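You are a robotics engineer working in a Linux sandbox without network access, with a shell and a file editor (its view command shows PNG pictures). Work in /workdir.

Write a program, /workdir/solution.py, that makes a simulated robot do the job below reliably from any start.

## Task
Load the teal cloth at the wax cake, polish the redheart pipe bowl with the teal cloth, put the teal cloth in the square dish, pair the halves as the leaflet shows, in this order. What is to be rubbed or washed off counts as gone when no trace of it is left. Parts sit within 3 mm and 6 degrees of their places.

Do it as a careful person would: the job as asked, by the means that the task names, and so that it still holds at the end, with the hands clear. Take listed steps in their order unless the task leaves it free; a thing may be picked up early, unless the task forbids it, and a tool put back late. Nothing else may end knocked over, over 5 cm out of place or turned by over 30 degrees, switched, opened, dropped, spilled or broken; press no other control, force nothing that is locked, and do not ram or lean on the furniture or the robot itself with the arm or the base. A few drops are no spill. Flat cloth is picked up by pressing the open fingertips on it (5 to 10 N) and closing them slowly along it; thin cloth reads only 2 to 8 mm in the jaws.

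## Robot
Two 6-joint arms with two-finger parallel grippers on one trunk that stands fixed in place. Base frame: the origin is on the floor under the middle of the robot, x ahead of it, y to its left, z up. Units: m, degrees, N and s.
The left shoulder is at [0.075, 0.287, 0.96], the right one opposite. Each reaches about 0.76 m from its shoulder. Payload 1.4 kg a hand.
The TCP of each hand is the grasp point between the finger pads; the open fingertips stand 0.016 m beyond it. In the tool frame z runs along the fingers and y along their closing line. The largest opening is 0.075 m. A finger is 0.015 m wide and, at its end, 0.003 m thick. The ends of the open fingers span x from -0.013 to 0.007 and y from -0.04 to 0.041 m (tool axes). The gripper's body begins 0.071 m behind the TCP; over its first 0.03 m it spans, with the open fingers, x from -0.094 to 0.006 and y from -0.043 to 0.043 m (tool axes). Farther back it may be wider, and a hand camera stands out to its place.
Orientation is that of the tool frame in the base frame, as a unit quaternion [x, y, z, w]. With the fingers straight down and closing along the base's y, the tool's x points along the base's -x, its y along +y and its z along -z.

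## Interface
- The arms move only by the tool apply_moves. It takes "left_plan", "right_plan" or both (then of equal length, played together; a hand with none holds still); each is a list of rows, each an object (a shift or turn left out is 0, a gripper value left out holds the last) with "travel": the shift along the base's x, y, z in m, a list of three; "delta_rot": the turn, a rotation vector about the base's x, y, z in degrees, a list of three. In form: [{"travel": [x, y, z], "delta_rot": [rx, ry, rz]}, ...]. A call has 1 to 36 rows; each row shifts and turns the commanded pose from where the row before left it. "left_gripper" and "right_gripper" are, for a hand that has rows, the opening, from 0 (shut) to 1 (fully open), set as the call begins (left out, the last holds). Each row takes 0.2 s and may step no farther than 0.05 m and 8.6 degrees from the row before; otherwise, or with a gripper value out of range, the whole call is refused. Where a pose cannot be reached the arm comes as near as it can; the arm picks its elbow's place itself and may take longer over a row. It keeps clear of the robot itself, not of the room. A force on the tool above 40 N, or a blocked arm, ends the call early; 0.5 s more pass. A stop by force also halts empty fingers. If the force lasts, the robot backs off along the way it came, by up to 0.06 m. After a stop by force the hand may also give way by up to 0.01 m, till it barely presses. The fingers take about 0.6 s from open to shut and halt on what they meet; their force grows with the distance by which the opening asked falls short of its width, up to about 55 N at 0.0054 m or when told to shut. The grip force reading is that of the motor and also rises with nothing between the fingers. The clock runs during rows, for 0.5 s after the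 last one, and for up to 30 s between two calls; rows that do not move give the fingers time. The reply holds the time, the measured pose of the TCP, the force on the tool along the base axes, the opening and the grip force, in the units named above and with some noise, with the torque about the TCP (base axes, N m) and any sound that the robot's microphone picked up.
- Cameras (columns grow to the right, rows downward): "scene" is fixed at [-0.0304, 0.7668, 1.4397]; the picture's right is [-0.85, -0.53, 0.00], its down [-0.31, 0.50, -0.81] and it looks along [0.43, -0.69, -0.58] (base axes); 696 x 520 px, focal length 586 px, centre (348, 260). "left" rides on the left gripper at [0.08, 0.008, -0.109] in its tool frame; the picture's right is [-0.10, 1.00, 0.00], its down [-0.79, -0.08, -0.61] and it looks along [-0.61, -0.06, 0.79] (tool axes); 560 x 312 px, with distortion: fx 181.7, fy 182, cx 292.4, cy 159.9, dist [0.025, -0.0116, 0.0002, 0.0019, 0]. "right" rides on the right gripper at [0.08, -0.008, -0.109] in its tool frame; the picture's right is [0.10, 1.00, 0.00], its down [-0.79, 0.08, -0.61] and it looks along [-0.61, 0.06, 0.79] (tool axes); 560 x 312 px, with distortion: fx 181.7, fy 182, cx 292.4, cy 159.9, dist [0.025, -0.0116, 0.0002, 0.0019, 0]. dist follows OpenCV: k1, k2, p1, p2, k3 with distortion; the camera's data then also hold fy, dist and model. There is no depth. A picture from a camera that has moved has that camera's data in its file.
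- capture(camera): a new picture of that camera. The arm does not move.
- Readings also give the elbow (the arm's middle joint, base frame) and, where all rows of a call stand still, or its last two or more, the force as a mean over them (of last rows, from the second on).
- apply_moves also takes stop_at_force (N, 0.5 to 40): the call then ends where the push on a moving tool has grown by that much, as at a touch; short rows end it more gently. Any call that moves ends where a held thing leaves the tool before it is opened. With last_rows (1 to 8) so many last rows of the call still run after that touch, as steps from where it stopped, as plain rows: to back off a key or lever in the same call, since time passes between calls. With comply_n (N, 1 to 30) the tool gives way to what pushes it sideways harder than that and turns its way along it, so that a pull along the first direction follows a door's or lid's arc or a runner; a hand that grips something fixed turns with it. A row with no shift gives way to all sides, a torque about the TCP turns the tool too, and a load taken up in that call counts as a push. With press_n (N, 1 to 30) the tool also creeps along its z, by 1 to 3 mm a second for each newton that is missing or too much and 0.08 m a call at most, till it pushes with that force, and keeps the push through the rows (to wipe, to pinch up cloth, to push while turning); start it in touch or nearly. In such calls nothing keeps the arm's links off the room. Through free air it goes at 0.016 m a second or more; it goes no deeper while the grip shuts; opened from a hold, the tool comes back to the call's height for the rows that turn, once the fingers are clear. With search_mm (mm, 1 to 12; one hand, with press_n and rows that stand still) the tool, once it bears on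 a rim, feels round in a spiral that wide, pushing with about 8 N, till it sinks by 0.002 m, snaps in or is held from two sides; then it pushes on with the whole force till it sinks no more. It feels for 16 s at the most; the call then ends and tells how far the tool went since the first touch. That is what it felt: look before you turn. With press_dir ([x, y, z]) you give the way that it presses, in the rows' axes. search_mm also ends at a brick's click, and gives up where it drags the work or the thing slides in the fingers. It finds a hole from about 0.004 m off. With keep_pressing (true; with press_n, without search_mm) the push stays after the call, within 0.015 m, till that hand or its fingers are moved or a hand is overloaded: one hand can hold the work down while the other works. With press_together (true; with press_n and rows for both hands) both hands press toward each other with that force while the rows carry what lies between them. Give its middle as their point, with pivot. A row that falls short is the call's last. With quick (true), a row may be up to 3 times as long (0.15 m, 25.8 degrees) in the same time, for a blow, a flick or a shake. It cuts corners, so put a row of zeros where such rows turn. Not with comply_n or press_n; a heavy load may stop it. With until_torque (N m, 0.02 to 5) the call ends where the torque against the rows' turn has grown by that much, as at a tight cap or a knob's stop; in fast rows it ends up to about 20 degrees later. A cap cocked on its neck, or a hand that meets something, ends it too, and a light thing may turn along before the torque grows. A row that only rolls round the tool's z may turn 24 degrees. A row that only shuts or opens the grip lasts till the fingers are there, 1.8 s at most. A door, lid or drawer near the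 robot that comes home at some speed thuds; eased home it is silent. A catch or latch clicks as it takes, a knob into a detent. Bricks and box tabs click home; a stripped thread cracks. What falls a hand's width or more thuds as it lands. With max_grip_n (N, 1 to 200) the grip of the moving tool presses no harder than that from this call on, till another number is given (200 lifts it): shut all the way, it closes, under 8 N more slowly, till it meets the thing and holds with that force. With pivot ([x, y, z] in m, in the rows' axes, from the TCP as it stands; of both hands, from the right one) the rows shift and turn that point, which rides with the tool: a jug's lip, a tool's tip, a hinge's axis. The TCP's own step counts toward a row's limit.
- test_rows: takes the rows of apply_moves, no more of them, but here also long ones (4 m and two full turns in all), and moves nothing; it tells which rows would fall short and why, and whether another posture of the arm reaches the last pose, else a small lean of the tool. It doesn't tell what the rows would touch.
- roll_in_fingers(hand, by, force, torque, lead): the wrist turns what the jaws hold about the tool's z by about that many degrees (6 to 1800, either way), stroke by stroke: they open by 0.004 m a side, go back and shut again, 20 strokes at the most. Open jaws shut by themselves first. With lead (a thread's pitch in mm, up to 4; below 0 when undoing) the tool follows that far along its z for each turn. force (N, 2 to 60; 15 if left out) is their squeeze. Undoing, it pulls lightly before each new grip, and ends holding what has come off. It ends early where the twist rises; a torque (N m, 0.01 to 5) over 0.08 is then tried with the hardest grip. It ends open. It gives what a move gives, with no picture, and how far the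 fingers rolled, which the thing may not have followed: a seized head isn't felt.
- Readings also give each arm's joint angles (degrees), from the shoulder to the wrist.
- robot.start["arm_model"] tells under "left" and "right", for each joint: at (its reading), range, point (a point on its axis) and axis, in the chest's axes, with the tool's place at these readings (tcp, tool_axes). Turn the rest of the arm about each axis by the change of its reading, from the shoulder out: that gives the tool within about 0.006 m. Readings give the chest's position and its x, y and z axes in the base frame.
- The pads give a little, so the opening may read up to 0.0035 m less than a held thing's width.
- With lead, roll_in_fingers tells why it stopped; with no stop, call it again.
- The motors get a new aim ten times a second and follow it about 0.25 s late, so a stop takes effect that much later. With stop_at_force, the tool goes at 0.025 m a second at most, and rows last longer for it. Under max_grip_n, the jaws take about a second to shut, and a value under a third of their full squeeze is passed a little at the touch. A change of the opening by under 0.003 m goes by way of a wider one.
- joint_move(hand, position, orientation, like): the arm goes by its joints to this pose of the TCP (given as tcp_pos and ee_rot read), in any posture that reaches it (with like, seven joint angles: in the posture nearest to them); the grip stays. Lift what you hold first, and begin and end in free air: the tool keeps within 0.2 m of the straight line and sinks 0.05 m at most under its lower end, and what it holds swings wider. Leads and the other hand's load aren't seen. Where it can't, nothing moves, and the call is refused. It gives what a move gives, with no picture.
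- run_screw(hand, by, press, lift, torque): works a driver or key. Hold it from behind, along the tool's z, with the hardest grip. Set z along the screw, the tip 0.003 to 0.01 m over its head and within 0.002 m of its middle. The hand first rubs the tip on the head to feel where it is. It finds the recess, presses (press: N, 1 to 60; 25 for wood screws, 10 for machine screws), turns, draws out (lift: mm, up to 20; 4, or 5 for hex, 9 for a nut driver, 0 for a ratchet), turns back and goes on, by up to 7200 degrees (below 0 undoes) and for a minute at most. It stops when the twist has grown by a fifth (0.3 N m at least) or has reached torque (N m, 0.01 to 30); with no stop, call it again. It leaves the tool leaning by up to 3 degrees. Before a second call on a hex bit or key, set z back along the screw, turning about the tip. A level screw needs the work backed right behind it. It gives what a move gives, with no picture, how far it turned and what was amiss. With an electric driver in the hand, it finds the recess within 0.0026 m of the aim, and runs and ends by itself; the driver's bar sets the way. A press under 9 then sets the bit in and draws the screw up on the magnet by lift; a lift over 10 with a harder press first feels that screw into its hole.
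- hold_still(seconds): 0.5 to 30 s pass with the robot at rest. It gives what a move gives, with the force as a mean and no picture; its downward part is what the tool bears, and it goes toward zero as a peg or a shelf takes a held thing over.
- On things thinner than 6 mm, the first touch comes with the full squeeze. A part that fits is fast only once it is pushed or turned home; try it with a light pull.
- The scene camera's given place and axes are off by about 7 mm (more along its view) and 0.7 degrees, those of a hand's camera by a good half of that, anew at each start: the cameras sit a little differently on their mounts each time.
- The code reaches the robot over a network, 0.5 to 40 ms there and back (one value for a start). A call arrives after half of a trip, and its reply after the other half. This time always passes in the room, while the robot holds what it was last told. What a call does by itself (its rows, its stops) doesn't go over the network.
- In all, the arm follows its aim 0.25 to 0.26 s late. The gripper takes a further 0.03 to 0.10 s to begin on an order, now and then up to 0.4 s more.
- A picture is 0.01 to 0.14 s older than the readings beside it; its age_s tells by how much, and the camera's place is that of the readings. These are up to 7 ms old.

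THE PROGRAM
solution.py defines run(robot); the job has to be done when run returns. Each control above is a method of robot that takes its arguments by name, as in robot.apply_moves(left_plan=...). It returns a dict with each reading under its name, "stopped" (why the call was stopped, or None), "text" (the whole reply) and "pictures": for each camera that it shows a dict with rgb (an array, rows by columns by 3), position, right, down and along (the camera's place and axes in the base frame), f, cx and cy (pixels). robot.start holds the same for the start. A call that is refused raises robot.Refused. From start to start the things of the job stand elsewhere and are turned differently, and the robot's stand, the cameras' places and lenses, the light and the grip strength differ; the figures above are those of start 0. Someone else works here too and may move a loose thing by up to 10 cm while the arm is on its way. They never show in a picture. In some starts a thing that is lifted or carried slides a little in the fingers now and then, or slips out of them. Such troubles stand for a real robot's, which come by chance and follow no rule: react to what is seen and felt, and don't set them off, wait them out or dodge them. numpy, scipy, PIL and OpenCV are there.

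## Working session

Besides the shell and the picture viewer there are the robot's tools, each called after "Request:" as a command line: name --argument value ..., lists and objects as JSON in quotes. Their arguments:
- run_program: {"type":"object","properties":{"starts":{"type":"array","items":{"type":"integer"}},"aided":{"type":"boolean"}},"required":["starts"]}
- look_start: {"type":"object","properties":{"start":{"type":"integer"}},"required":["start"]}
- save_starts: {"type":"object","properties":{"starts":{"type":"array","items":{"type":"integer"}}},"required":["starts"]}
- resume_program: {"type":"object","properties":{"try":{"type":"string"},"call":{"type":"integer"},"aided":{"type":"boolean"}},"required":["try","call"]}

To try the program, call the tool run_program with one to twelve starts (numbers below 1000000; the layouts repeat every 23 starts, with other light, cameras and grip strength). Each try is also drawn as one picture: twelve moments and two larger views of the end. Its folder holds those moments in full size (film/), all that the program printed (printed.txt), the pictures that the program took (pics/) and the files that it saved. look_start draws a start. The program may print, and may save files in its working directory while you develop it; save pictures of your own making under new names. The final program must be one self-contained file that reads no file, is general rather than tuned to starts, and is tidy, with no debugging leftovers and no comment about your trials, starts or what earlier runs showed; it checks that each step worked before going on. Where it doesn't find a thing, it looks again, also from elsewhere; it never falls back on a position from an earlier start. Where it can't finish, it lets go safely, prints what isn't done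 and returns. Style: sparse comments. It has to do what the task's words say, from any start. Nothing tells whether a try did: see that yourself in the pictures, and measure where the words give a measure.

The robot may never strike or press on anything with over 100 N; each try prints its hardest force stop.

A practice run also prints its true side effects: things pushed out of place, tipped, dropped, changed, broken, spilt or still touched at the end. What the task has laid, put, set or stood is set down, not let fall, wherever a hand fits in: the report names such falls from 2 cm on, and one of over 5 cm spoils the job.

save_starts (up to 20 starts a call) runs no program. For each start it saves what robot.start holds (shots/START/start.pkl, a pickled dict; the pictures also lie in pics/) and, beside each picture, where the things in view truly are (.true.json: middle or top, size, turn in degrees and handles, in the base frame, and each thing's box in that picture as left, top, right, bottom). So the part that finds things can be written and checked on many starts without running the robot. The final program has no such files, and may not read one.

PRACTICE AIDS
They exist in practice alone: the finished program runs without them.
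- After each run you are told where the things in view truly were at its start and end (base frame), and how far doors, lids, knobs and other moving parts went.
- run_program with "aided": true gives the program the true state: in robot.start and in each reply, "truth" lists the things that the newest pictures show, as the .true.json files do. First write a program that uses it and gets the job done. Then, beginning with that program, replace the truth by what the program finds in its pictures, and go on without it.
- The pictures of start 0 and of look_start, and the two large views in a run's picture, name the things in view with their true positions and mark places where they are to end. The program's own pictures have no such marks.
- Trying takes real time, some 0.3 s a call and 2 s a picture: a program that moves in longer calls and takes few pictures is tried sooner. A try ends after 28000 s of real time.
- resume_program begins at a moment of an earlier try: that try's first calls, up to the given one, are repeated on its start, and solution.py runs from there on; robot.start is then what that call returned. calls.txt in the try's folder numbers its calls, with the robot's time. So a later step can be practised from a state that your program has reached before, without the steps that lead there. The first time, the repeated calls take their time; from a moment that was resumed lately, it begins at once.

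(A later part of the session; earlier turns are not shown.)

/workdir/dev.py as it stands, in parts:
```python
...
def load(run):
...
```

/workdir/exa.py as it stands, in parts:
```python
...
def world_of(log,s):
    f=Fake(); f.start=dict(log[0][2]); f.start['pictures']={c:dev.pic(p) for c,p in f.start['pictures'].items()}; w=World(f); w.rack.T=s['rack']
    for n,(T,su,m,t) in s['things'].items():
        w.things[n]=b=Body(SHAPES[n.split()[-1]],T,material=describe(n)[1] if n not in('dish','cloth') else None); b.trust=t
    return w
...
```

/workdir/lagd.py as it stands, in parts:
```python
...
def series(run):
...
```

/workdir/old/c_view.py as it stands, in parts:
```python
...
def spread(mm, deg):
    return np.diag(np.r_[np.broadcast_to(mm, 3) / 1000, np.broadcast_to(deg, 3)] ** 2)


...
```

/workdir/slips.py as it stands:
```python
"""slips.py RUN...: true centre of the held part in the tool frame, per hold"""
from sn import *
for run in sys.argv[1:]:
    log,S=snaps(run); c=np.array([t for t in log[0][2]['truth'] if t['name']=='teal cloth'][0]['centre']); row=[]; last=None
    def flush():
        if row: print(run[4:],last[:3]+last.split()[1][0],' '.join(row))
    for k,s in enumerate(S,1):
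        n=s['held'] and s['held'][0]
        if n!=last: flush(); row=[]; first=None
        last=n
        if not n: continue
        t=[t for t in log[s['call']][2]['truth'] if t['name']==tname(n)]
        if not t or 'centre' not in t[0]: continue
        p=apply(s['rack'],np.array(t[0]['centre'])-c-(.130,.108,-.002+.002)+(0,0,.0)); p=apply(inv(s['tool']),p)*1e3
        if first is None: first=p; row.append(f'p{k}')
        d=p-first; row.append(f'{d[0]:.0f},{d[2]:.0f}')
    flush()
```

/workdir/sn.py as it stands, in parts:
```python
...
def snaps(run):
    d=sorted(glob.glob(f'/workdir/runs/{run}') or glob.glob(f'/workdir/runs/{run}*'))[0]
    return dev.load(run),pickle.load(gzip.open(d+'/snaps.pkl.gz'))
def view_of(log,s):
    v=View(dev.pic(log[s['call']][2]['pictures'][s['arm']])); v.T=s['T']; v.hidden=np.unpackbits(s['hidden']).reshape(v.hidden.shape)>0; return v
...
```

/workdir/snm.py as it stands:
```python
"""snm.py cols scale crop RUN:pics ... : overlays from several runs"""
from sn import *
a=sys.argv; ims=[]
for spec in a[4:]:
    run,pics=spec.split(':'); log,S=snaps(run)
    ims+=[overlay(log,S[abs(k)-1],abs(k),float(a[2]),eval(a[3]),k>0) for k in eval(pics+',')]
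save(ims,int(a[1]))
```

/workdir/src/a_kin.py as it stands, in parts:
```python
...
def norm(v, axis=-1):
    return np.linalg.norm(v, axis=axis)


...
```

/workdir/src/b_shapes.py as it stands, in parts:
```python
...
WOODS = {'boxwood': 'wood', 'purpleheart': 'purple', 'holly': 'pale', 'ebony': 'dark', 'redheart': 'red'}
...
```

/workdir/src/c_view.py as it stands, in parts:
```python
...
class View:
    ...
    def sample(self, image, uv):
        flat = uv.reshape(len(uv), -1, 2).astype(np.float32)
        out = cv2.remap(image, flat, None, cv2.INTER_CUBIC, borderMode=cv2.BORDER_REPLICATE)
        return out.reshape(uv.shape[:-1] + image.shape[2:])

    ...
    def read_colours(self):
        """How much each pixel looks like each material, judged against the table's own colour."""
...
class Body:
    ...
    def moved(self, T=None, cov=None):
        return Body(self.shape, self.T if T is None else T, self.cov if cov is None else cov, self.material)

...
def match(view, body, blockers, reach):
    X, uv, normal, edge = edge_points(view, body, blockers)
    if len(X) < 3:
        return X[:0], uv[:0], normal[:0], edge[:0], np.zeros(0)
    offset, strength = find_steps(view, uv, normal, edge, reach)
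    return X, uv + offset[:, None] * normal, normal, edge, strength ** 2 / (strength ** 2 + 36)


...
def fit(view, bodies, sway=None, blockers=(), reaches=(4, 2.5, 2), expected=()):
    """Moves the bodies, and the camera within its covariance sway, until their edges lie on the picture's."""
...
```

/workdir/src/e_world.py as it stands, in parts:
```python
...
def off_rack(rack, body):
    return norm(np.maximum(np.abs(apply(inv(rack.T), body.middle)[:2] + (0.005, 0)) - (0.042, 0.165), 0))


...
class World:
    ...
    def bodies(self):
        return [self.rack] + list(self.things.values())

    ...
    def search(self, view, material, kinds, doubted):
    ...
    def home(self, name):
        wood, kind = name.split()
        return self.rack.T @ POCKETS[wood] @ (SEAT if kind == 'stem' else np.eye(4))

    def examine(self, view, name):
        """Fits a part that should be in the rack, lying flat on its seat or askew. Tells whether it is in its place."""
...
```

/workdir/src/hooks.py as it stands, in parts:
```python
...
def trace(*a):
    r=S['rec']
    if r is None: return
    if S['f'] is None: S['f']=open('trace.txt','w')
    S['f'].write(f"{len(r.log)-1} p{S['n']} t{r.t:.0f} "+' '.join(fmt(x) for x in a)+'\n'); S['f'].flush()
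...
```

View /workdir/v/a.jpg

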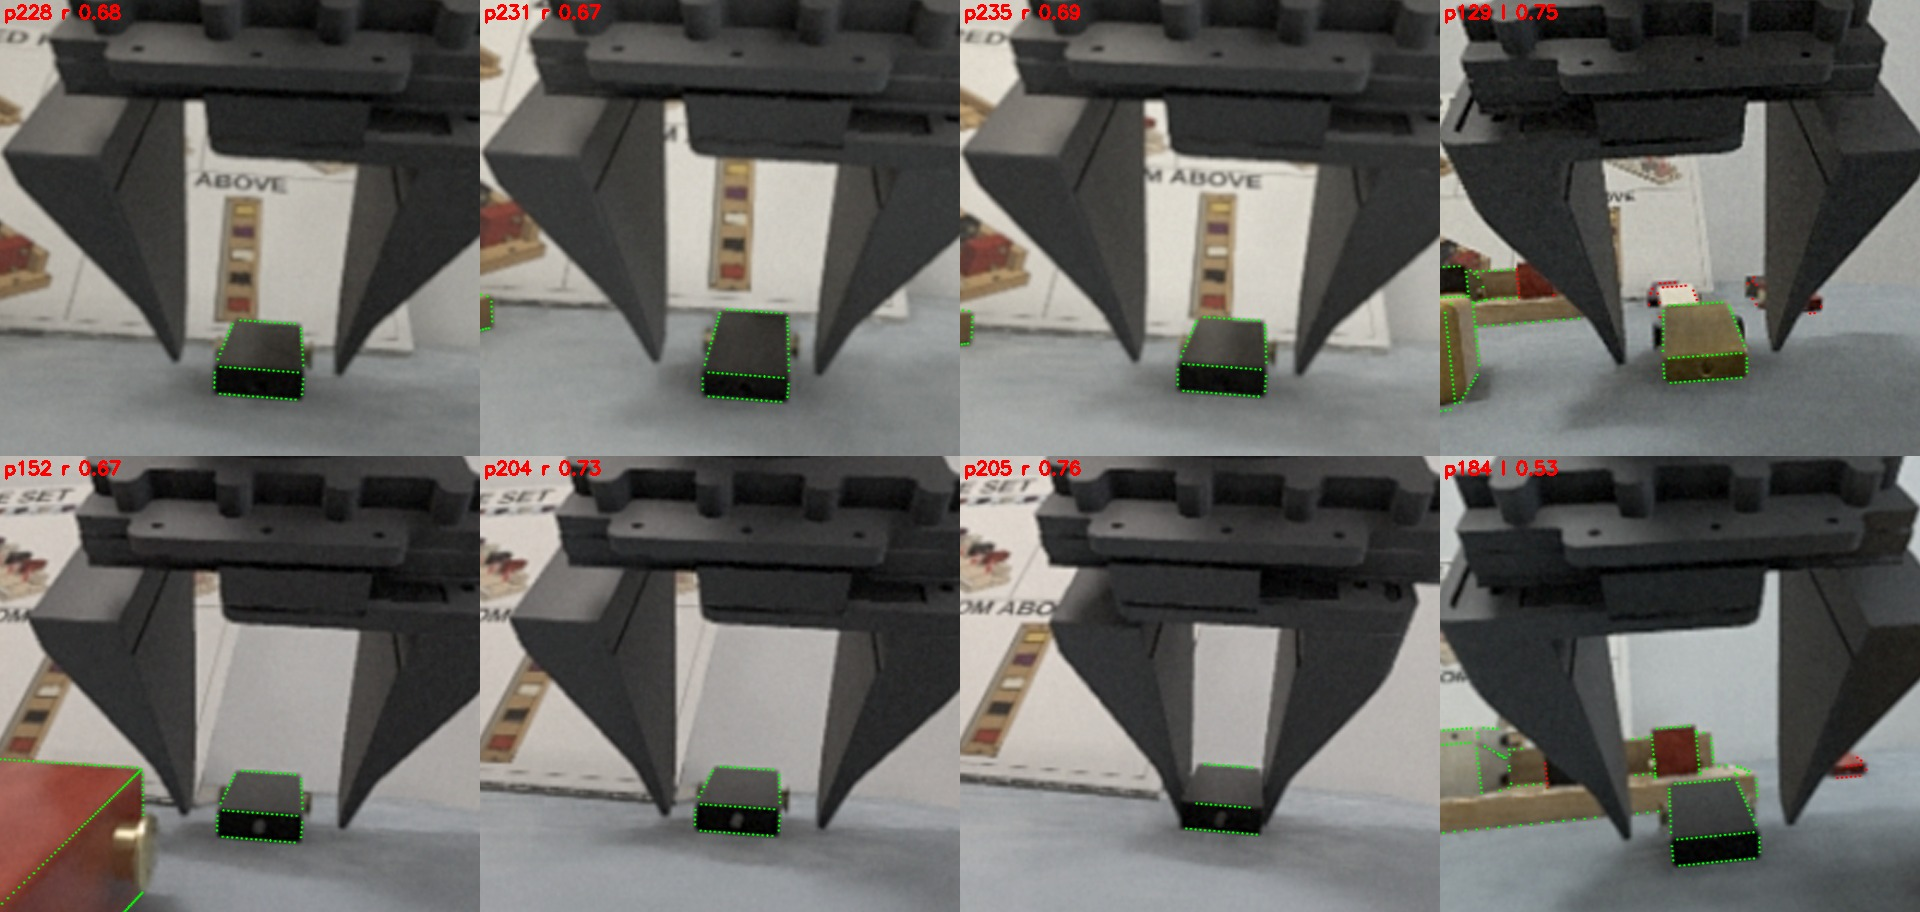

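```bash
cd /workdir && cat > exs.py <<'E'
import re,sys,glob,numpy as np,collections
D=collections.defaultdict(list)
for f in sum([glob.glob(f'runs/{r}*/trace.txt') for r in sys.argv[1:]],[]):
    for l in open(f):
        m=re.search(r'examine (\w+ \w+) \[(.*?)\] (\S+) \S+ TRUE \[(.*?)\]',l)
        if m and float(m[3])>.5:
            e=np.array(m[2].split(),float); t=np.array(m[4].split(','),float); w=m[1].split()[0]
            D[m[1]].append([e[0]-t[0],e[1]-(t[1]-(2-['boxwood','purpleheart','holly','ebony','redheart'].index(w))*61.9),float(m[3])])
for k,v in sorted(D.items()): v=np.array(v); print(f'{k:18}',len(v),v.mean(0).round(2),v.std(0).round(2))
E
python3 exs.py 018; cat exa.py; cat sn.py | head -30
```

```text
boxwood bowl       4 [-0.12  0.3   0.9 ] [0.15 0.32 0.04]
boxwood stem       8 [0.11 0.47 0.77] [0.74 0.62 0.09]
ebony bowl         11 [-0.15  0.55  0.71] [0.45 0.36 0.04]
ebony stem         8 [1.88 0.53 0.71] [0.83 0.32 0.07]
holly bowl         4 [-0.38  0.62  0.94] [0.11 0.72 0.02]
holly stem         8 [0.2  0.7  0.74] [0.86 0.41 0.09]
purpleheart bowl   7 [0.   0.27 0.75] [0.56 0.48 0.04]
purpleheart stem   8 [1.51 0.64 0.79] [0.67 0.77 0.09]
redheart bowl      4 [0.42 0.73 0.8 ] [0.62 0.33 0.07]
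redheart stem      8 [1.12 0.65 0.74] [0.65 0.34 0.09]
"""exa.py RUN...: examine() on the looks after release"""
from sn import *
import hooks,re
class Fake: pass
def world_of(log,s):
    f=Fake(); f.start=dict(log[0][2]); f.start['pictures']={c:dev.pic(p) for c,p in f.start['pictures'].items()}; w=World(f); w.rack.T=s['rack']
    for n,(T,su,m,t) in s['things'].items():
        w.things[n]=b=Body(SHAPES[n.split()[-1]],T,material=describe(n)[1] if n not in('dish','cloth') else None); b.trust=t
    return w
if __name__=='__main__':
  import e_world
  for run in sys.argv[1:]:
    log,S=snaps(run)
    for l in open(glob.glob(f'runs/{run}')[0]+'/trace.txt'):
        if 'DONE' in l:
            k=int(l.split()[1][1:]); n=' '.join(l.split()[4:6]); s=S[k-1]; v=view_of(log,s); v.read_colours(); w=world_of(log,s); o=[]
            e_world.trace=lambda *a: o.append(' '.join(hooks.fmt(x) for x in a[1:]))
            print(run[9:],k,w.examine(v,n),o[0],l[l.index('TRUE'):].strip())
"""sn.py RUN picture-numbers [cols scale crop]: overlays of the program's own fits"""
from vis import *
import gzip,pickle
def snaps(run):
    d=sorted(glob.glob(f'/workdir/runs/{run}') or glob.glob(f'/workdir/runs/{run}*'))[0]
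    return dev.load(run),pickle.load(gzip.open(d+'/snaps.pkl.gz'))
def view_of(log,s):
    v=View(dev.pic(log[s['call']][2]['pictures'][s['arm']])); v.T=s['T']; v.hidden=np.unpackbits(s['hidden']).reshape(v.hidden.shape)>0; return v
def overlay(log,s,k,scale=1,crop=None,marks=True):
    v=view_of(log,s); B=[Body(SHAPES['rack'],s['rack'])]; B[0].support=1
    for n,(T,su,m,t) in s['things'].items():
        b=Body(SHAPES[n.split()[-1]],T); b.support=float(n in s['fresh']); B.append(b)
    if s['held']:
        b=Body(SHAPES[s['held'][0].split()[-1]],s['held'][1]); b.support=s['held'][2]; B.append(b); v.hidden[:]=False
    im=draw(v,B if marks else [],scale,crop,B,mask=False); cv2.putText(im,f"p{k} {s['arm'][0]} {s['score']:.2f}",(4,18),0,.6,(0,0,255),2); return im
if __name__=='__main__':
    a=sys.argv; log,S=snaps(a[1]); crop=eval(a[5]) if len(a)>5 else None
    save([overlay(log,S[abs(k)-1],abs(k),float(a[4]) if len(a)>4 else 1,crop,k>0) for k in eval(a[2])],int(a[3]) if len(a)>3 else 3)
```

```bash
cd /workdir && cp -r src old/src018 && cat > gam.py <<'E'
from exa import *
import c_view,e_world,collections
G=float(sys.argv[1])
def find_steps(view, uv, normal, edge, reach):
    t = np.arange(-np.ceil(reach) - 3, np.ceil(reach) + 3.01, 0.5)
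    along = np.column_stack([normal[:, 1], -normal[:, 0]])
    grid = uv[:, None, None] + t[:, None, None] * normal[:, None, None] + np.array([-0.6, 0.6])[:, None] * along[:, None, None]
    profile = view.sample(view.rgb, grid).mean(2)
    index = np.arange(len(uv))
    for step in (-1, 1):
        mate = np.clip(index + step, 0, len(uv) - 1)
        profile = 0.7 * profile + 0.3 * profile[np.where(edge[mate] == edge, mate, index)]
    g, lin = (norm(ndimage.gaussian_filter1d(p, 1.3, axis=1, order=1, mode='nearest')) * 2 for p in (profile, (profile.clip(0)/100) ** G))
    contrast = g * 10 / np.sqrt(profile.mean(2).clip(0) + 15)
    peak = np.zeros(g.shape, bool)
    peak[:, 1:-1] = (g[:, 1:-1] >= g[:, :-2]) & (g[:, 1:-1] > g[:, 2:])
    score = np.where(peak & (np.abs(t) <= reach), contrast / (contrast + 12) * np.exp(-0.5 * (t / reach) ** 2), 0)
    k0 = k = np.clip(score.argmax(1), 2, len(t) - 3)
    k = k + np.stack([lin[index,k+d] for d in (-1,0,1)]).argmax(0) - 1
    a, b, c = lin[index, k - 1], lin[index, k], lin[index, k + 1]
    offset = t[k] + 0.25 * np.clip((c - a) / np.maximum(2 * b - a - c, 1e-6), -1, 1)
    return offset, np.where(score.max(1) > 0, contrast[index, k0], 0)
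c_view.find_steps=find_steps
D=collections.defaultdict(list)
for run in sorted(glob.glob('runs/018_*')):
    log,S=snaps(run[5:])
    for l in open(run+'/trace.txt'):
        m=re.search(r'p(\d+) t\d+ examine (\w+ stem) \[(.*?)\] (\S+) \S+ TRUE \[(.*?)\]',l)
        if m and float(m[4])>.5:
            s=S[int(m[1])-1]; v=view_of(log,s); v.read_colours(); w=world_of(log,s); n=m[2]
            B=[w.rack.moved()]+[b.moved(w.home(k),spread(.4,.5)) for k,b in w.things.items() if 'bowl' in k and off_rack(w.rack,b)==0]
            fit(v,B,spread(1.5,.4),w.bodies(),(2.5,1.8))
            o=[]; e_world.trace=lambda *a:o.append(a)
            w.examine(v,n); t=np.array(m[5].split(','),float)
            D[n].append([o[0][2][0]*1e3-t[0],o[0][2][1]*1e3-(t[1]-(2-list(WOODS).index(n.split()[0]))*61.9),o[0][3],B[0].support])
for k,v in sorted(D.items()): v=np.array(v); print(G,f'{k:18}',len(v),v.mean(0).round(2),v.std(0).round(2))
E
nproc; for g in 1 1.5 2.2; do python3 gam.py $g > /tmp/g$g.txt 2>&1 & done; wait; cat /tmp/g1.txt /tmp/g1.5.txt /tmp/g2.2.txt
```

```text
2
1.0 boxwood stem       8 [0.24 0.37 0.77 0.89] [0.85 0.62 0.09 0.02]
1.0 ebony stem         8 [1.88 0.51 0.7  0.86] [0.86 0.35 0.06 0.04]
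1.0 holly stem         8 [0.19 0.76 0.75 0.89] [0.88 0.34 0.09 0.01]
1.0 purpleheart stem   8 [1.36 0.61 0.8  0.87] [0.56 0.76 0.09 0.02]
1.0 redheart stem      8 [1.12 0.68 0.73 0.88] [0.62 0.3  0.09 0.01]
1.5 boxwood stem       8 [0.48 0.38 0.78 0.89] [0.72 0.68 0.09 0.01]
1.5 ebony stem         8 [2.19 0.65 0.69 0.86] [0.82 0.38 0.03 0.04]
1.5 holly stem         8 [0.52 0.81 0.76 0.89] [0.69 0.38 0.1  0.01]
1.5 purpleheart stem   8 [1.69 0.64 0.8  0.87] [0.65 0.88 0.09 0.02]
1.5 redheart stem      8 [1.18 0.64 0.74 0.88] [0.62 0.33 0.09 0.01]
2.2 boxwood stem       8 [0.78 0.39 0.79 0.88] [0.6  0.73 0.1  0.01]
2.2 ebony stem         8 [2.38 0.76 0.69 0.85] [0.82 0.4  0.04 0.04]
2.2 holly stem         8 [0.8  0.81 0.76 0.88] [0.57 0.34 0.11 0.01]
2.2 purpleheart stem   8 [1.84 0.56 0.77 0.87] [0.68 0.86 0.07 0.02]
2.2 redheart stem      8 [1.34 0.65 0.74 0.87] [0.71 0.37 0.09 0.01]
```

```bash
cd /workdir && for s in 7 12 19; do echo == $s; grep "dipped\|sunk\|pushed" runs/018_start$s/trace.txt | awk '{printf "%s %s %s %s %s %s %s| ", substr($4,1,2),$5,$6,$7,$9,$10,($4=="pushed"?$11:"")} END{print ""}'; done; sed -n '/^20[0-9] \|^21[0-9] \|^22[0-9] \|^23[0-9] \|^24[0-9] /p' runs/018_start19/trace.txt | cut -c1-120; grep -B6 -A6 "cannot reach" runs/018_start7/trace.txt | cut -c1-130
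```

```text
== 7
di [-7.5 0.9 4.2 6.3 0.6] | su [-0.8 0.4 0.1 -0.0 0.3] | di [-10.3 0.1 5.0 6.6 0.4] | su [-0.0 0.0 0.1 -0.1 -0.1] | di [-11.1 0.7 4.5 6.6 0.4] | su [-0.5 -0.2 -0.2 -0.2 0.0] | di [-11.2 0.6 3.8 6.9 0.3] | su [0.4 0.1 -0.4 -0.2 -0.2] | pu [1.4 -0.2 -0.1 0.4 -0.3] -0.26| pu [1.3 0.6 0.5 0.5 -0.2] 0.23| pu [-0.7 0.9 1.0 0.6 -0.2] 0.70| di [-11.0 0.7 3.7 5.8 -0.2] | su [1.5 0.6 -0.6 -0.8 0.1] | pu [0.9 3.0 4.4 -2.1 0.4] 3.50| pu [1.6 3.0 1.4 -2.3 0.8] 0.39| pu [1.8 0.7 1.0 -1.9 0.4] 0.17| pu [1.6 -0.4 0.2 0.4 -0.1] 0.01| 
== 12
di [-7.1 0.2 3.8 6.5 0.8] | su [2.6 0.6 1.5 -0.5 0.1] | di [-13.3 -0.1 5.7 7.2 -0.4] | su [-0.8 -0.4 1.0 -0.1 0.5] | di [-9.1 0.6 4.1 6.2 -0.0] | su [0.9 0.5 -0.4 -0.1 -0.3] | di [-8.1 0.2 4.7 6.0 0.5] | su [-0.6 0.2 0.2 -0.2 0.0] | di [-6.4 0.4 3.3 6.0 0.8] | su [1.3 -0.1 -0.7 -0.8 -0.0] | pu [0.6 0.0 0.7 0.4 -0.1] 0.46| pu [-0.8 -1.1 0.8 0.4 -0.3] 0.55| pu [0.1 -1.3 1.0 0.6 -0.7] 0.68| pu [2.4 1.5 0.1 0.3 -0.1] -0.08| pu [3.6 -0.2 0.2 -0.3 -0.3] 0.00| 
== 19
di [-10.6 0.2 3.4 6.8 0.5] | su [2.0 0.6 -1.1 -0.5 -0.4] | di [-10.4 0.8 3.2 6.8 0.6] | su [1.2 0.2 -1.1 -0.4 -0.0] | di [-9.7 0.1 3.9 5.5 0.1] | su [0.1 0.6 0.0 -1.4 -0.3] | pu [3.5 -1.3 -0.9 0.2 -0.1] -1.00| pu [0.7 -0.7 0.4 0.2 -0.3] 0.27| pu [-0.2 -1.0 0.6 0.7 -0.0] 0.28| di [-8.3 -3.2 6.0 5.7 -0.6] | su [0.4 0.2 -0.7 -1.3 0.9] | pu [2.1 2.0 0.3 -0.1 0.5] 0.13| pu [2.1 1.1 0.3 -0.2 0.3] 0.10| di [-10.9 0.4 4.0 6.0 -0.5] | su [0.6 5.3 6.0 -1.6 0.2] | di [-8.4 0.3 3.8 6.1 -0.3] | su [0.6 4.5 5.9 -1.4 0.2] | di [-10.2 3.7 9.0 6.6 -0.1] | di [-11.3 0.4 4.3 6.4 0.7] | su [0.5 0.2 -0.2 -0.4 0.0] | pu [1.2 1.7 0.4 -0.4 0.6] 0.05| pu [1.2 1.1 0.4 -0.6 0.2] 0.01| 
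200 p58 t386 over [-2.4 0.4 -0.7 0.2 0.7 -0.1] 0.97
202 p59 t390 dipped [-10.6 0.2 3.4 0.1 6.8 0.5] [-8.1 1.3 4.5]
204 p60 t394 sunk [2.0 0.6 -1.1 0.1 -0.5 -0.4] [9.0 -1.1 -2.1]
207 p61 t398 examine boxwood bowl [-0.3 0.3 -0.1 -0.1 -0.3 -0.3] 0.91 0.91 TRUE [0.0, 124.0, 27.0] 0.0 0
207 p61 t398 DONE boxwood bowl TRUE [0.0, 124.0, 27.0] 0.0 0
207 p61 t398 LEG ebony bowl left False 22.69 tilt 4.00 gap 52.00 [270.0 -50.0] 105.00
212 p63 t407 reach 0.03 True 0.94 [2.2 0.1 2.7 0.2 -0.3 -0.2]
215 p64 t410 reach 0.00 True 0.88 [-0.5 0.3 -0.4 0.0 0.2 -0.3]
216 p64 t413 shut 25.50
217 p65 t413 in hand [-0.1 0.1 -1.0 0.2 0.1 0.3]
222 p67 t423 down [0.7 1.1 4.2 0.1 -0.1 0.1] 4.15
224 p68 t425 down [1.3 1.6 5.4 0.2 -0.3 0.1] 5.22
229 p70 t430 LEG ebony bowl right True 12.69 tilt 45.00 gap 52.00 [595.6 54.9] -0.04
235 p72 t446 reach 0.03 True 0.87 [2.7 2.6 -3.7 -0.8 -1.9 0.5]
242 p73 t453 reach 0.00 True 0.98 [6.4 0.9 -2.3 -0.2 -2.2 -1.5]
247 p73 t458 TROUBLE the fingers did not get round the ebony bowl
249 p73 t462 LEG purpleheart bowl left False 22.75 tilt 4.00 gap 52.00 [470.0 30.0] -120.00
380 p137 t650 DONE holly stem TRUE [0.0, 1.0, 43.0] 0.0 0
380 p137 t650 LEG redheart stem right True 17.56 tilt 38.00 gap 52.00 [591.5 -1.4] 0.34
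385 p139 t660 reach 0.03 True 0.94 [-1.3 -1.3 -2.0 -0.1 0.4 -0.5]
387 p140 t662 reach 0.00 True 0.86 [4.0 2.6 2.9 0.1 -0.5 0.0]
389 p140 t665 shut 25.20
390 p141 t665 in hand [-1.0 0.2 -1.3 0.4 0.1 -0.2]
391 p141 t668 TROUBLE the right arm cannot reach that far
395 p143 t674 down [0.4 -3.2 5.9 -0.1 -0.2 0.1] 5.80
397 p144 t677 down [1.9 -3.8 -0.7 -0.1 -0.8 0.3] -1.03
400 p145 t681 LEG ebony bowl right True 12.88 tilt 45.00 gap 52.00 [591.1 60.4] 0.37
405 p147 t691 reach 0.03 True 0.87 [-1.5 2.6 -2.7 -0.4 -0.1 1.5]
408 p148 t694 reach 0.00 True 0.94 [-0.7 -2.9 1.1 -0.2 0.5 -1.6]
412 p148 t700 shut 25.60
```

```bash
cd /workdir && python3 lagd.py 018_start19 232 249 | cut -c1-150; python3 - <<'E'
import dev
log=dev.load('018_start19')
for i in (241,247): print(log[i][2]['right_tcp_pos'],log[i][2]['right_joint angles'],log[i][2]['right_contact_force'],log[i][2]['text'].split('chest axes')[1][60:300])
E
grep -n "ebony bowl" runs/018_start19/trace.txt | cut -c1-120; grep -B8 -A16 "0.6 5.3 6.0" runs/018_start19/trace.txt | cut -c1-110
```

```text
232 r 27 dc  57.33  23.96  17.29 -46.00  42.10  46.56 | dq  55.60  23.29  15.50 -40.48  41.23  46.88 | lag   1.92   1.05   3.11  -5.31  -1.27  -1.10
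234 r 8 dc   5.48   6.24   2.67 -14.34  -4.71 -10.40 | dq   5.21   5.42   3.36 -15.05  -2.31  -9.09 | lag   2.19   1.86   2.42  -4.60  -3.66  -2.42
236 r 2 dc   0.36   0.53  -0.01   0.67   0.09   3.39 | dq   0.38   0.69   0.04  -0.17   0.10   1.67 | lag   2.16   1.70   2.37  -3.76  -3.68  -0.71
237 r 2 dc   0.22  -3.84  -0.01  -0.00  -0.48  -1.37 | dq   0.20  -1.63  -0.01   0.49  -0.40   0.10 | lag   2.18  -0.52   2.38  -4.26  -3.76  -2.18
238 r 2 dc  -0.22   3.82   0.01  -0.06   0.48  -1.21 | dq  -0.01   1.19   0.30  -0.60   0.21  -1.11 | lag   1.97   2.11   2.10  -3.71  -3.49  -2.28
239 r 2 dc   0.02  -0.06  -0.00  -0.47  -0.05  -0.31 | dq  -0.08   0.10   0.01   0.02   0.01  -0.20 | lag   2.07   1.94   2.08  -4.20  -3.55  -2.39
240 r 2 dc   0.00   0.00  -0.00  -0.02  -0.01  -0.02 | dq   0.00   0.00   0.00  -0.01   0.00  -0.09 | lag   2.07   1.94   2.08  -4.22  -3.56  -2.32
241 r 7 dc   0.03   7.17   0.82  -7.78  -0.09   0.11 | dq   0.11   6.84   0.72  -7.09  -0.02   0.01 | lag   2.00   2.27   2.18  -4.90  -3.63  -2.22
243 r 2 dc  -0.29   0.14   0.00   0.69  -0.04  -0.53 | dq  -0.18  -0.03   0.15  -0.02   0.12   0.00 | lag   1.88   2.44   2.03  -4.18  -3.79  -2.76
244 r 2 dc   0.01  -0.05  -0.00  -0.27  -0.02  -0.26 | dq   0.07   0.08   0.20  -0.20  -0.11  -0.82 | lag   1.82   2.32   1.83  -4.25  -3.70  -2.20
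245 r 2 dc   0.03  -0.07  -0.00  -0.35  -0.07  -0.19 | dq  -0.07   0.01   0.01   0.00   0.01   0.01 | lag   1.92   2.24   1.82  -4.61  -3.78  -2.40
246 r 2 dc   0.00  -0.00  -0.00  -0.03  -0.00  -0.01 | dq   0.00   0.00   0.00   0.00   0.00   0.00 | lag   1.92   2.23   1.82  -4.63  -3.79  -2.41
247 r 2 dc   0.00  -0.00   0.00   0.00   0.00   0.00 | dq  -0.00   0.01   0.01   0.00  -0.00   0.00 | lag   1.92   2.23   1.81  -4.63  -3.79  -2.41
248 r 4 dc  -1.35  -1.70  -1.06   3.60   3.30   1.76 | dq  -0.61  -0.38   0.00   1.60   0.89   0.20 | lag   1.18   0.91   0.75  -2.63  -1.38  -0.85
249 r 10 dc  -0.00 -15.59  -5.24  21.16   0.00   0.00 | dq  -0.07 -13.38  -5.37  20.32   0.11   0.01 | lag   1.25  -1.30   0.88  -1.79  -1.49  -0.87
[0.2507, -0.0502, 0.7768] [37.3, 19.1, 0.0, 146.3, -11.0, 47.8, -61.1] [2.4, -1.3, 4.0] so far: 9, the hardest at 40 N
[0.249, -0.0522, 0.7757] [37.1, 19.2, 0.0, 146.7, -11.2, 47.8, -60.3] [-1.0, -1.4, 4.6] so far: 9, the hardest at 40 N
95:207 p61 t398 LEG ebony bowl left False 22.69 tilt 4.00 gap 52.00 [270.0 -50.0] 105.00
102:229 p70 t430 LEG ebony bowl right True 12.69 tilt 45.00 gap 52.00 [595.6 54.9] -0.04
105:247 p73 t458 TROUBLE the fingers did not get round the ebony bowl
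223:581 p188 t907 LEG ebony bowl right True 16.48 tilt 38.00 gap 52.00 [595.6 54.9] -0.04
244:639 p210 t1001 TROUBLE the ebony bowl does not go into its place
247:649 p214 t1019 LEG ebony bowl left True 13.20 tilt 38.00 gap 52.00 [595.6 54.9] -0.04
257:676 p225 t1062 examine ebony bowl [-0.5 0.1 -0.1 -0.1 0.2 -0.1] 0.73 0.73 TRUE [0.0, -62.0, 27.0] 0.0 0
258:676 p225 t1062 DONE ebony bowl TRUE [0.0, -62.0, 27.0] 0.0 0
269:706 p232 t1115 examine ebony bowl [0.2 -0.0 0.1 -0.0 0.1 -0.0] 0.76 0.76 TRUE [0.0, -62.0, 27.0] 0.0 0
275:725 p236 t1152 examine ebony bowl [0.2 0.2 0.1 -0.0 0.1 0.2] 0.75 0.75 TRUE [0.0, -62.0, 27.0] 0.0 0
594 p191 t930 shut 25.50
595 p192 t930 in hand [2.1 -1.2 -1.0 2.1 2.0 1.5]
598 p192 t939 SLID [3.5 -0.0 3.5 -0.1 2.2 -0.2] 0.36 0.81
600 p194 t942 over [-4.5 11.9 -4.7 0.6 -0.5 1.4] 0.99
603 p195 t946 over [-3.7 6.2 -1.5 -0.3 -0.9 1.0] 0.99
605 p196 t947 over [1.0 -0.8 -1.2 -0.1 -0.9 0.1] 0.99
607 p197 t949 over [0.5 0.2 -1.6 0.3 -0.7 0.0] 0.99
609 p198 t953 dipped [-10.9 0.4 4.0 0.8 6.0 -0.5] [-6.2 -5.2 2.3]
611 p199 t958 sunk [0.6 5.3 6.0 -0.3 -1.6 0.2] [6.8 6.8 1.4]
616 p201 t967 over [5.3 6.4 4.7 1.3 -1.5 0.5] 0.99
619 p202 t970 over [5.5 4.0 4.8 1.1 -1.6 -0.1] 0.99
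622 p203 t972 over [3.6 3.9 3.9 1.1 -1.1 -0.1] 0.99
625 p204 t975 over [5.1 0.7 4.4 0.2 -1.4 -0.1] 0.99
630 p206 t983 dipped [-8.4 0.3 3.8 0.7 6.1 -0.3] [-5.5 -5.2 2.9]
632 p207 t988 sunk [0.6 4.5 5.9 -0.0 -1.4 0.2] [4.9 3.8 0.9]
635 p207 t994 SLID [1.7 -0.0 0.3 0.1 -0.2 -0.1] 0.30 0.98
637 p209 t997 over [0.0 -0.3 0.0 0.4 -0.2 0.3] 0.99
639 p210 t1001 dipped [-10.2 3.7 9.0 1.6 6.6 -0.1] [-4.0 -3.5 0.9]
639 p210 t1001 TROUBLE the ebony bowl does not go into its place
644 p212 t1012 down [2.7 2.6 6.2 1.1 -0.8 0.1] 5.59
646 p213 t1015 down [6.8 4.8 1.5 1.9 -2.0 -0.1] 0.28
649 p214 t1019 LEG ebony bowl left True 13.20 tilt 38.00 gap 52.00 [595.6 54.9] -0.04
655 p216 t1032 reach 0.03 True 0.93 [0.6 1.5 -0.0 -0.1 -0.1 0.6]
657 p217 t1035 reach 0.00 True 0.99 [1.7 -0.8 1.6 -0.3 0.1 -0.7]
658 p217 t1038 shut 25.50
```

```bash
cd /workdir && python3 - <<'E'
import dev,re,collections,glob,pickle,numpy as np
C=collections.Counter()
for run in sorted(glob.glob('runs/01[78]_*')):
    log=dev.load(run[5:])
    for i,(n,kw,r) in enumerate(log):
        for l in r.get('text','').split('\n'):
            if not re.match(r'(t:|left_|right_|chest|left joints|right joints)',l): C[re.sub(r'[\d.]+','#',l)[:230]]+=1
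for k,v in C.most_common(20): print(v,k)
log=dev.load('018_start19')
print(log[232][2]['text'][-500:]); print(log[230][0],log[231][0])
rows=pickle.load(open('/tmp/series.pkl','rb'))
E
python3 lagd.py 018_start19 225 234 | cut -c1-150; python3 - <<'E'
import pickle,numpy as np
np.set_printoptions(suppress=True,linewidth=150,precision=1)
rows=pickle.load(open('/tmp/series.pkl','rb'))
for o in rows:
    if 'start19' in o['run'] and o['i']==232: print(o['path'])
E
```

```text
1838 taken
528 stops so far: #, the hardest at # N
10 stopped in row # (right hand): the force on the tool passed its limit at # N (the readings are from after the stop); the commanded pose is now the measured one
0.2629, -0.0734, 0.8322]
right_ee_rot: [0.747, -0.526, -0.3, -0.275]
right_contact_force: [0.1, -1.0, 3.9]
right_wrist_torque: [-0.21, 0.12, -0.1]
right_finger_gap: 0.0749
right_finger_force: 0.1
right_joint angles: [31.5, 6.5, 0.0, 141.9, 11.4, 45.4, -69.8]
right_elbow: [0.103, -0.274, 1.2219]
right joints allow a turn about the tool's z of: [200.0, -40.0]
chest position: [-0.0002, -0.0, 0.9601]
chest axes: [[1.0, 0.0, 0.0], [0.0, 1.0, 0.0], [0.0, 0.0, 1.0]]
stops so far: 9, the hardest at 40 N
apply_moves apply_moves
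225 l 4 dc   0.00   0.13   0.13  -0.27  -0.00  -0.00 | dq   0.00  -0.00   0.01   0.00   0.00  -0.00 | lag   0.43   2.41   1.23  -2.60   1.00  -0.78
227 l 5 dc  -0.66  -2.90  -1.38   2.41  -1.18   0.96 | dq  -0.25   0.10   0.21  -0.58  -0.18   0.02 | lag   0.03  -0.60  -0.35   0.38   0.00   0.16
228 l 7 dc  -0.00  -5.05  -2.65   5.62  -0.00   0.00 | dq   0.08  -3.30  -1.92   5.18   0.01  -0.02 | lag  -0.05  -2.34  -1.09   0.83  -0.01   0.18
230 l 6 dc   0.00  -2.69  -2.82   5.63   0.00  -0.00 | dq   0.07  -2.94  -2.51   5.31  -0.03  -0.09 | lag  -0.12  -2.09  -1.40   1.15   0.02   0.27
231 l 20 dc  81.61 -53.01  48.21   4.09  -3.86  -6.63 | dq  81.22 -54.18  45.93   4.44  -2.89  -5.90 | lag   0.28  -0.92   0.88   0.80  -0.95  -0.46
232 r 27 dc  57.33  23.96  17.29 -46.00  42.10  46.56 | dq  55.60  23.29  15.50 -40.48  41.23  46.88 | lag   1.92   1.05   3.11  -5.31  -1.27  -1.10
234 r 8 dc   5.48   6.24   2.67 -14.34  -4.71 -10.40 | dq   5.21   5.42   3.36 -15.05  -2.31  -9.09 | lag   2.19   1.86   2.42  -4.60  -3.66  -2.42
[[-22.4 -15.7 128.2  49.9   4.3  23.7]
 [-20.2 -14.7 129.   48.1   6.   25.6]
 [-17.1 -13.5 129.9  45.8   8.1  28. ]
 [-14.6 -12.7 130.7  44.    9.8  30. ]
 [-12.1 -11.5 131.3  42.1  11.6  32.1]
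 [ -9.5 -10.7 132.2  40.2  13.4  34.1]
 [ -7.   -9.6 132.8  38.3  15.1  36.2]
 [ -4.5  -8.7 133.6  36.4  16.9  38.2]
 [ -2.   -7.6 134.2  34.5  18.7  40.2]
 [  0.6  -6.8 135.1  32.6  20.4  42.2]
 [  3.1  -5.6 135.7  30.7  22.2  44.3]
 [  5.6  -4.8 136.5  28.8  24.   46.3]
 [  8.2  -3.7 137.2  26.9  25.7  48.4]
 [ 10.7  -2.8 138.   25.   27.5  50.4]
 [ 13.2  -1.7 138.6  23.1  29.2  52.4]
 [ 15.7  -0.8 139.5  21.3  31.   54.5]
 [ 18.3   0.3 140.1  19.4  32.8  56.5]
 [ 20.8   1.1 140.9  17.5  34.6  58.5]
 [ 23.3   2.3 141.5  15.6  36.3  60.6]
 [ 25.8   3.1 142.3  13.7  38.1  62.6]
 [ 28.4   4.3 142.9  11.8  39.8  64.6]
 [ 31.1   5.3 143.7   9.7  41.7  66.9]
 [ 32.8   6.  144.2   8.5  42.9  68.2]
 [ 33.4   6.2 144.4   8.   43.3  68.7]
 [ 33.4   7.  144.8   6.9  43.3  68.7]
 [ 33.4   7.4 144.9   6.3  43.3  68.7]
 [ 33.4   7.5 145.    6.1  43.3  68.7]]
```

```bash
cd /workdir && python3 - <<'E'
import pickle,numpy as np,collections
np.set_printoptions(suppress=True,linewidth=150,precision=1)
rows=pickle.load(open('/tmp/series.pkl','rb'))
D=collections.defaultdict(list)
for o in rows:
    if len(o['path'])>=12 and o['q'][2]>45 and np.abs(o['q']-o['q0']).max()>20: D[o['run'][5:],o['h'][0]].append(o['c']-o['q'])
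for k,v in D.items():
    v=np.array(v); print(k,len(v),v.min(0),v.max(0))
E
```

```text
('017_start0', 'l') 5 [-0.5 -1.2 -1.4 -1.6 -1.2 -1.4] [0.6 1.3 1.1 1.1 1.2 1.2]
('017_start0', 'r') 10 [-0.8 -1.8 -1.4 -1.3 -1.4 -1.3] [0.6 1.8 1.7 0.8 1.3 1.6]
('017_start1', 'l') 15 [-0.7 -1.5 -1.6 -1.8 -1.3 -1. ] [0.5 1.8 1.3 1.2 1.6 1.8]
('017_start1', 'r') 11 [-0.4 -1.5 -1.3 -1.4 -1.3 -1.1] [0.7 1.8 1.5 1.1 1.  0.9]
('017_start13', 'l') 14 [-0.5 -2.3 -1.6 -1.7 -1.3 -1.3] [0.7 1.9 1.  1.4 1.1 1.3]
('017_start13', 'r') 8 [-0.6 -1.6 -1.4 -1.9 -1.2 -1.2] [0.6 1.5 1.6 1.2 1.2 1.1]
('017_start4', 'l') 12 [-0.6 -1.7 -2.1 -2.9 -1.5 -1.5] [0.7 2.3 1.2 1.9 1.2 0.9]
('017_start4', 'r') 12 [-0.6 -1.7 -1.3 -1.7 -1.3 -1.4] [0.7 2.1 2.4 1.2 1.3 1.9]
('017_start7', 'l') 16 [-0.8 -2.4 -1.3 -1.8 -1.4 -1.5] [0.6 1.7 1.5 1.3 1.3 1. ]
('017_start7', 'r') 9 [-0.4 -1.4 -1.5 -1.9 -1.2 -1. ] [0.5 1.5 1.3 0.8 1.  1. ]
('017_start9', 'l') 11 [-0.6 -1.3 -1.6 -1.6 -1.2 -1.5] [1.  1.6 1.4 1.6 1.  0.9]
('017_start9', 'r') 11 [-0.6 -1.6 -1.2 -2.2 -1.3 -1.1] [0.4 1.6 2.  1.1 1.5 1.4]
('018_start11', 'l') 30 [-0.6 -1.5 -1.6 -1.7 -1.1 -1.6] [0.8 2.  1.7 3.6 1.2 1.1]
('018_start11', 'r') 36 [-0.6 -2.  -4.7 -1.5 -1.6 -1. ] [0.8 3.1 1.  3.6 1.1 1.1]
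('018_start12', 'l') 46 [-0.5 -1.1 -3.  -1.7 -1.5 -1.6] [1.  2.7 1.3 1.2 1.4 1.1]
('018_start12', 'r') 81 [-1.1 -2.2 -2.5 -2.3 -1.9 -2.1] [1.  3.  2.7 2.9 1.5 2. ]
('018_start19', 'l') 33 [-0.4 -1.2 -1.5 -1.9 -1.5 -1.4] [0.5 2.3 1.2 1.2 1.4 1.1]
('018_start19', 'r') 33 [-1.2 -0.8 -1.5 -5.3 -3.1 -2.1] [3.  3.2 3.3 2.1 1.5 1. ]
('018_start7', 'l') 26 [-0.5 -1.4 -1.3 -1.6 -1.2 -1.2] [0.9 1.9 1.3 1.4 1.1 0.8]
('018_start7', 'r') 24 [-0.7 -1.5 -1.9 -1.6 -1.1 -1.3] [0.5 2.1 1.2 1.4 1.3 1.3]
```

```bash
cd /workdir && grep -B12 -A14 "pushed \[0.9 3.0" runs/018_start7/trace.txt | cut -c1-120; python3 slips.py 018_start7 018_start11 018_start12 018_start19 | cut -c1-150 | head -30
```

```text
437 p158 t734 examine ebony bowl [-1.1 0.4 -0.9 -0.3 0.8 -0.5] 0.72 0.72 TRUE [0.0, -62.0, 27.0] 0.0 0
437 p158 t734 DONE ebony bowl TRUE [0.0, -62.0, 27.0] 0.0 0
437 p158 t734 LEG ebony stem right True 14.17 tilt 52.00 gap 52.00 [591.1 60.5] 0.34
442 p160 t742 reach 0.03 True 0.96 [-3.4 -0.1 -2.0 -0.3 0.1 -0.2]
445 p161 t745 reach 0.00 True 0.77 [-1.1 0.7 2.0 -0.6 0.2 -0.3]
451 p161 t752 shut 25.00
452 p162 t752 in hand [-2.2 -0.1 -0.7 0.9 -0.2 0.2]
457 p164 t761 over [-1.2 0.3 -2.7 0.0 -0.2 0.1] 0.82
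460 p165 t764 over [0.1 0.2 4.6 0.2 -1.3 0.2] 0.82
463 p166 t766 over [3.1 5.8 15.6 1.8 -2.8 0.4] 0.82
466 p167 t768 over [-1.3 -0.7 1.2 -0.1 -0.5 0.1] 0.82
470 p169 t772 down [-8.2 -0.1 0.2 0.4 -0.0 -0.1] 0.11 [-9.2 -6.6 2.3]
472 p170 t775 pushed [0.9 3.0 4.4 0.2 -2.1 0.4] 3.50 [-4.0 -1.5 2.9]
477 p172 t782 over [-1.0 -0.6 -1.9 -0.4 -0.3 0.2] 0.82
479 p173 t784 down [-2.5 1.4 0.5 0.4 -1.3 0.2] -0.10 [4.9 4.8 4.3]
481 p174 t787 pushed [1.6 3.0 1.4 0.4 -2.3 0.8] 0.39 [-2.5 -0.1 2.5]
486 p176 t794 over [0.3 -0.4 -4.2 -0.1 -0.0 0.2] 0.82
489 p177 t797 over [-0.9 -0.5 0.1 0.0 -0.2 0.3] 0.82
491 p178 t799 down [-8.7 -1.4 0.5 -0.1 0.2 0.4] 0.40 [-5.3 -3.4 1.5]
493 p179 t802 pushed [1.8 0.7 1.0 -0.0 -1.9 0.4] 0.17 [-8.1 -6.7 3.4]
496 p180 t806 examine ebony stem [2.9 0.7 -0.4 0.0 0.1 0.6] 0.87 0.87 TRUE [0.0, -62.0, 44.0] 1.0 0
496 p180 t806 DONE ebony stem TRUE [0.0, -62.0, 44.0] 1.0 0
496 p180 t806 LEG redheart stem right True 10.00 tilt 48.00 gap 52.00 [591.5 -1.4] 0.34
500 p182 t815 reach 0.03 True 0.88 [-4.8 -3.0 -0.7 -0.2 1.0 -0.1]
503 p183 t818 reach 0.00 True 0.90 [0.6 0.2 -0.5 0.2 0.3 -0.1]
504 p183 t821 shut 25.00
505 p184 t821 in hand [-1.7 -0.4 -1.2 1.0 0.2 0.3]
start7 redb p19 0,0 -1,0 -1,-1 -1,-1
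start7 redb p47 0,0 -0,0 -0,-0 -0,-0
start7 purb p56 0,0 -0,-0 -1,-0 -1,-0 -0,-0 -0,-1
start7 holb p67 0,0 -1,-0 -0,-0 -1,-0 -0,-1
start7 boxb p78 0,0 -1,-0 -1,0 -1,1
start7 boxb p87 0,0 -1,-0 -1,-0 -0,-0
start7 boxs p96 0,0 -1,1 -0,1
start7 boxs p104 0,0 -1,1 -0,-0 -1,0 -0,-1
start7 purs p114 0,0 -0,1 -0,-0
start7 purs p122 0,0 -1,0 -1,1 -0,-0 -1,0
start7 hols p132 0,0 0,0 -0,-0 0,-0 -0,-0
start7 reds p142 0,0 -1,-1 -1,-2
start7 ebob p150 0,0 0,-1 -0,-0 -0,-0 0,-1 0,-1 -0,-0 0,-1
start7 ebos p163 0,0 -0,-0 0,0 -0,0 -0,-0 0,-1 0,-0 0,-0 1,-0 0,0 -0,-0 -0,-0 0,-0 -0,-0 0,0 -0,-0 0,0
start7 reds p185 0,0 0,1 0,-0 0,-0 0,-1
start11 redb p19 0,0 3,-0 3,0 2,1 2,1
start11 redb p29 0,0 1,-1 -1,-1
start11 purb p58 0,0 -1,1 0,1 -1,2 -0,1 -1,1 -0,-0
start11 holb p70 0,0 -0,0 0,-0 0,-0 0,-0 0,-0 0,-1
start11 redb p82 0,0 -1,-1 0,-1 -0,-1
start11 redb p91 0,0 -0,1 -0,-0 0,-1
start11 ebob p100 0,0 0,1 0,2 1,2
start11 ebob p109 0,0 -0,-0 -1,-0 0,-1
start11 boxb p122 0,0 -1,-1 -1,-0 -0,-1
start11 purs p134 0,0 -0,0 -0,-1
start11 purs p142 0,0 -1,-0 -0,1 -0,0 -1,-0 -0,0 -1,0
start11 reds p157 0,0 -0,1 -0,0 -1,1 0,1 -0,0
start11 hols p168 0,0 0,-1
start11 hols p175 0,0 -0,-1 -0,0 -1,-0 -0,-0 -1,0 -0,-1 -0,-1 -0,-1 -4,-4 -0,-1 -0,-0 -0,-1 -0,-0 -1,-0 -0,-1
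start11 boxs p196 0,0 -0,0 -1,-0 -0,0 -1,-0
```

```bash
cd /workdir && python3 lagd.py 018_start7 453 474 | cut -c1-150; python3 - <<'E'
import pickle,numpy as np
np.set_printoptions(suppress=True,linewidth=150,precision=1)
rows=pickle.load(open('/tmp/series.pkl','rb'))
for o in rows:
    if '018_start7' in o['run'] and o['i'] in (454,456,461,462,469): print(o['i'],o['q'],o['F'])
E
python3 snm.py 4 1.2 "(100,60,480,312)" 018_start11:18,19,20,21 018_start7:164,165,166,170 >/dev/null
```

```text
453 r 8 dc  -0.00  -9.77  -3.48  11.47   0.00   0.00 | dq  -0.02  -9.64  -1.32  11.30   0.00   0.00 | lag   0.37  -2.40  -1.69   1.60   0.74  -0.53
454 r 21 dc  29.56  36.40 -71.31  59.90 -24.76 -34.07 | dq  30.37  32.11 -72.32  60.38 -25.05 -33.72 | lag  -0.44   1.89  -0.68   1.12   1.02  -0.88
456 r 7 dc   0.06   0.20   5.49  -6.47   0.10  -0.24 | dq  -0.10   0.81   3.80  -4.01   0.41  -0.40 | lag  -0.28   1.27   1.00  -1.34   0.71  -0.72
458 r 2 dc   0.00  -4.02  -0.00   0.00  -2.20  -0.00 | dq  -0.04  -1.43   3.09  -2.29  -0.56  -0.09 | lag  -0.24  -1.32  -2.08   0.95  -0.93  -0.63
459 r 2 dc   0.00  -1.38   0.00  -0.00   0.00   1.96 | dq  -0.03  -0.52  -0.56   0.31  -0.01   0.59 | lag  -0.21  -2.17  -1.53   0.64  -0.93   0.74
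461 r 3 dc   0.00   4.58   0.00  -0.00   2.25  -1.98 | dq   0.02  -0.25   2.18  -0.80   0.61  -0.33 | lag  -0.23   2.66  -3.70   1.44   0.71  -0.91
462 r 3 dc  -0.00  -5.39  -0.00  -3.29  -2.17  -0.02 | dq  -0.05  -0.30  -2.50  -0.49  -0.42  -0.26 | lag  -0.18  -2.44  -1.21  -1.36  -1.04  -0.66
464 r 3 dc   0.00   5.52   0.00   4.51  -0.00   1.89 | dq   0.04   1.40   0.20   1.49  -0.20   0.39 | lag  -0.22   1.69  -1.40   1.65  -0.84   0.83
465 r 2 dc   0.00  -4.46  -0.00   0.00   2.22   0.00 | dq  -0.04  -0.23  -0.82   0.89   0.38   0.13 | lag  -0.19  -2.55  -0.58   0.76   1.00   0.70
467 r 2 dc   0.00  -0.00   0.00  -0.00   0.12  -1.98 | dq  -0.01  -0.08   0.12  -0.07   0.31  -0.30 | lag  -0.18  -2.46  -0.71   0.83   0.81  -0.97
469 r 6 dc  -0.00   5.21   0.00  -0.00   0.59  -0.07 | dq   0.04   1.09  -0.73   0.37   0.10  -0.41 | lag  -0.22   1.66   0.02   0.46   1.30  -0.63
471 r 8 dc  -0.35   1.93  -3.06  -4.45  -3.83   3.04 | dq  -0.05   1.61  -2.68  -1.18  -1.00   1.32 | lag  -0.52   1.98  -0.37  -2.81  -1.53   1.10
473 r 6 dc   1.61  -8.06  -1.32   6.78  -0.39   0.01 | dq   0.55  -4.29   0.18   2.07  -0.79   0.46 | lag   0.54  -1.80  -1.87   1.91  -1.14   0.65
474 r 10 dc  -1.14   6.33  -2.41   4.03   3.66  -3.19 | dq  -0.30   1.74  -0.96   3.64   1.71  -1.91 | lag  -0.31   2.80  -3.32   2.29   0.82  -0.63
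454 [ 37.6  75.2  23.2  51.3 -20.9 -32.3] [-4.7, -2.8, 2.4]
456 [ 37.5  76.   27.   47.3 -20.5 -32.7] [-1.0, -0.4, 3.7]
461 [ 37.4  73.8  31.7  44.5 -20.5 -32.5] [-3.5, -1.2, 1.8]
462 [ 37.4  73.5  29.2  44.  -20.9 -32.8] [-0.3, 0.7, -4.8]
469 [ 37.4  75.7  28.   46.7 -20.3 -33. ] [-9.2, -6.6, 2.3]
```

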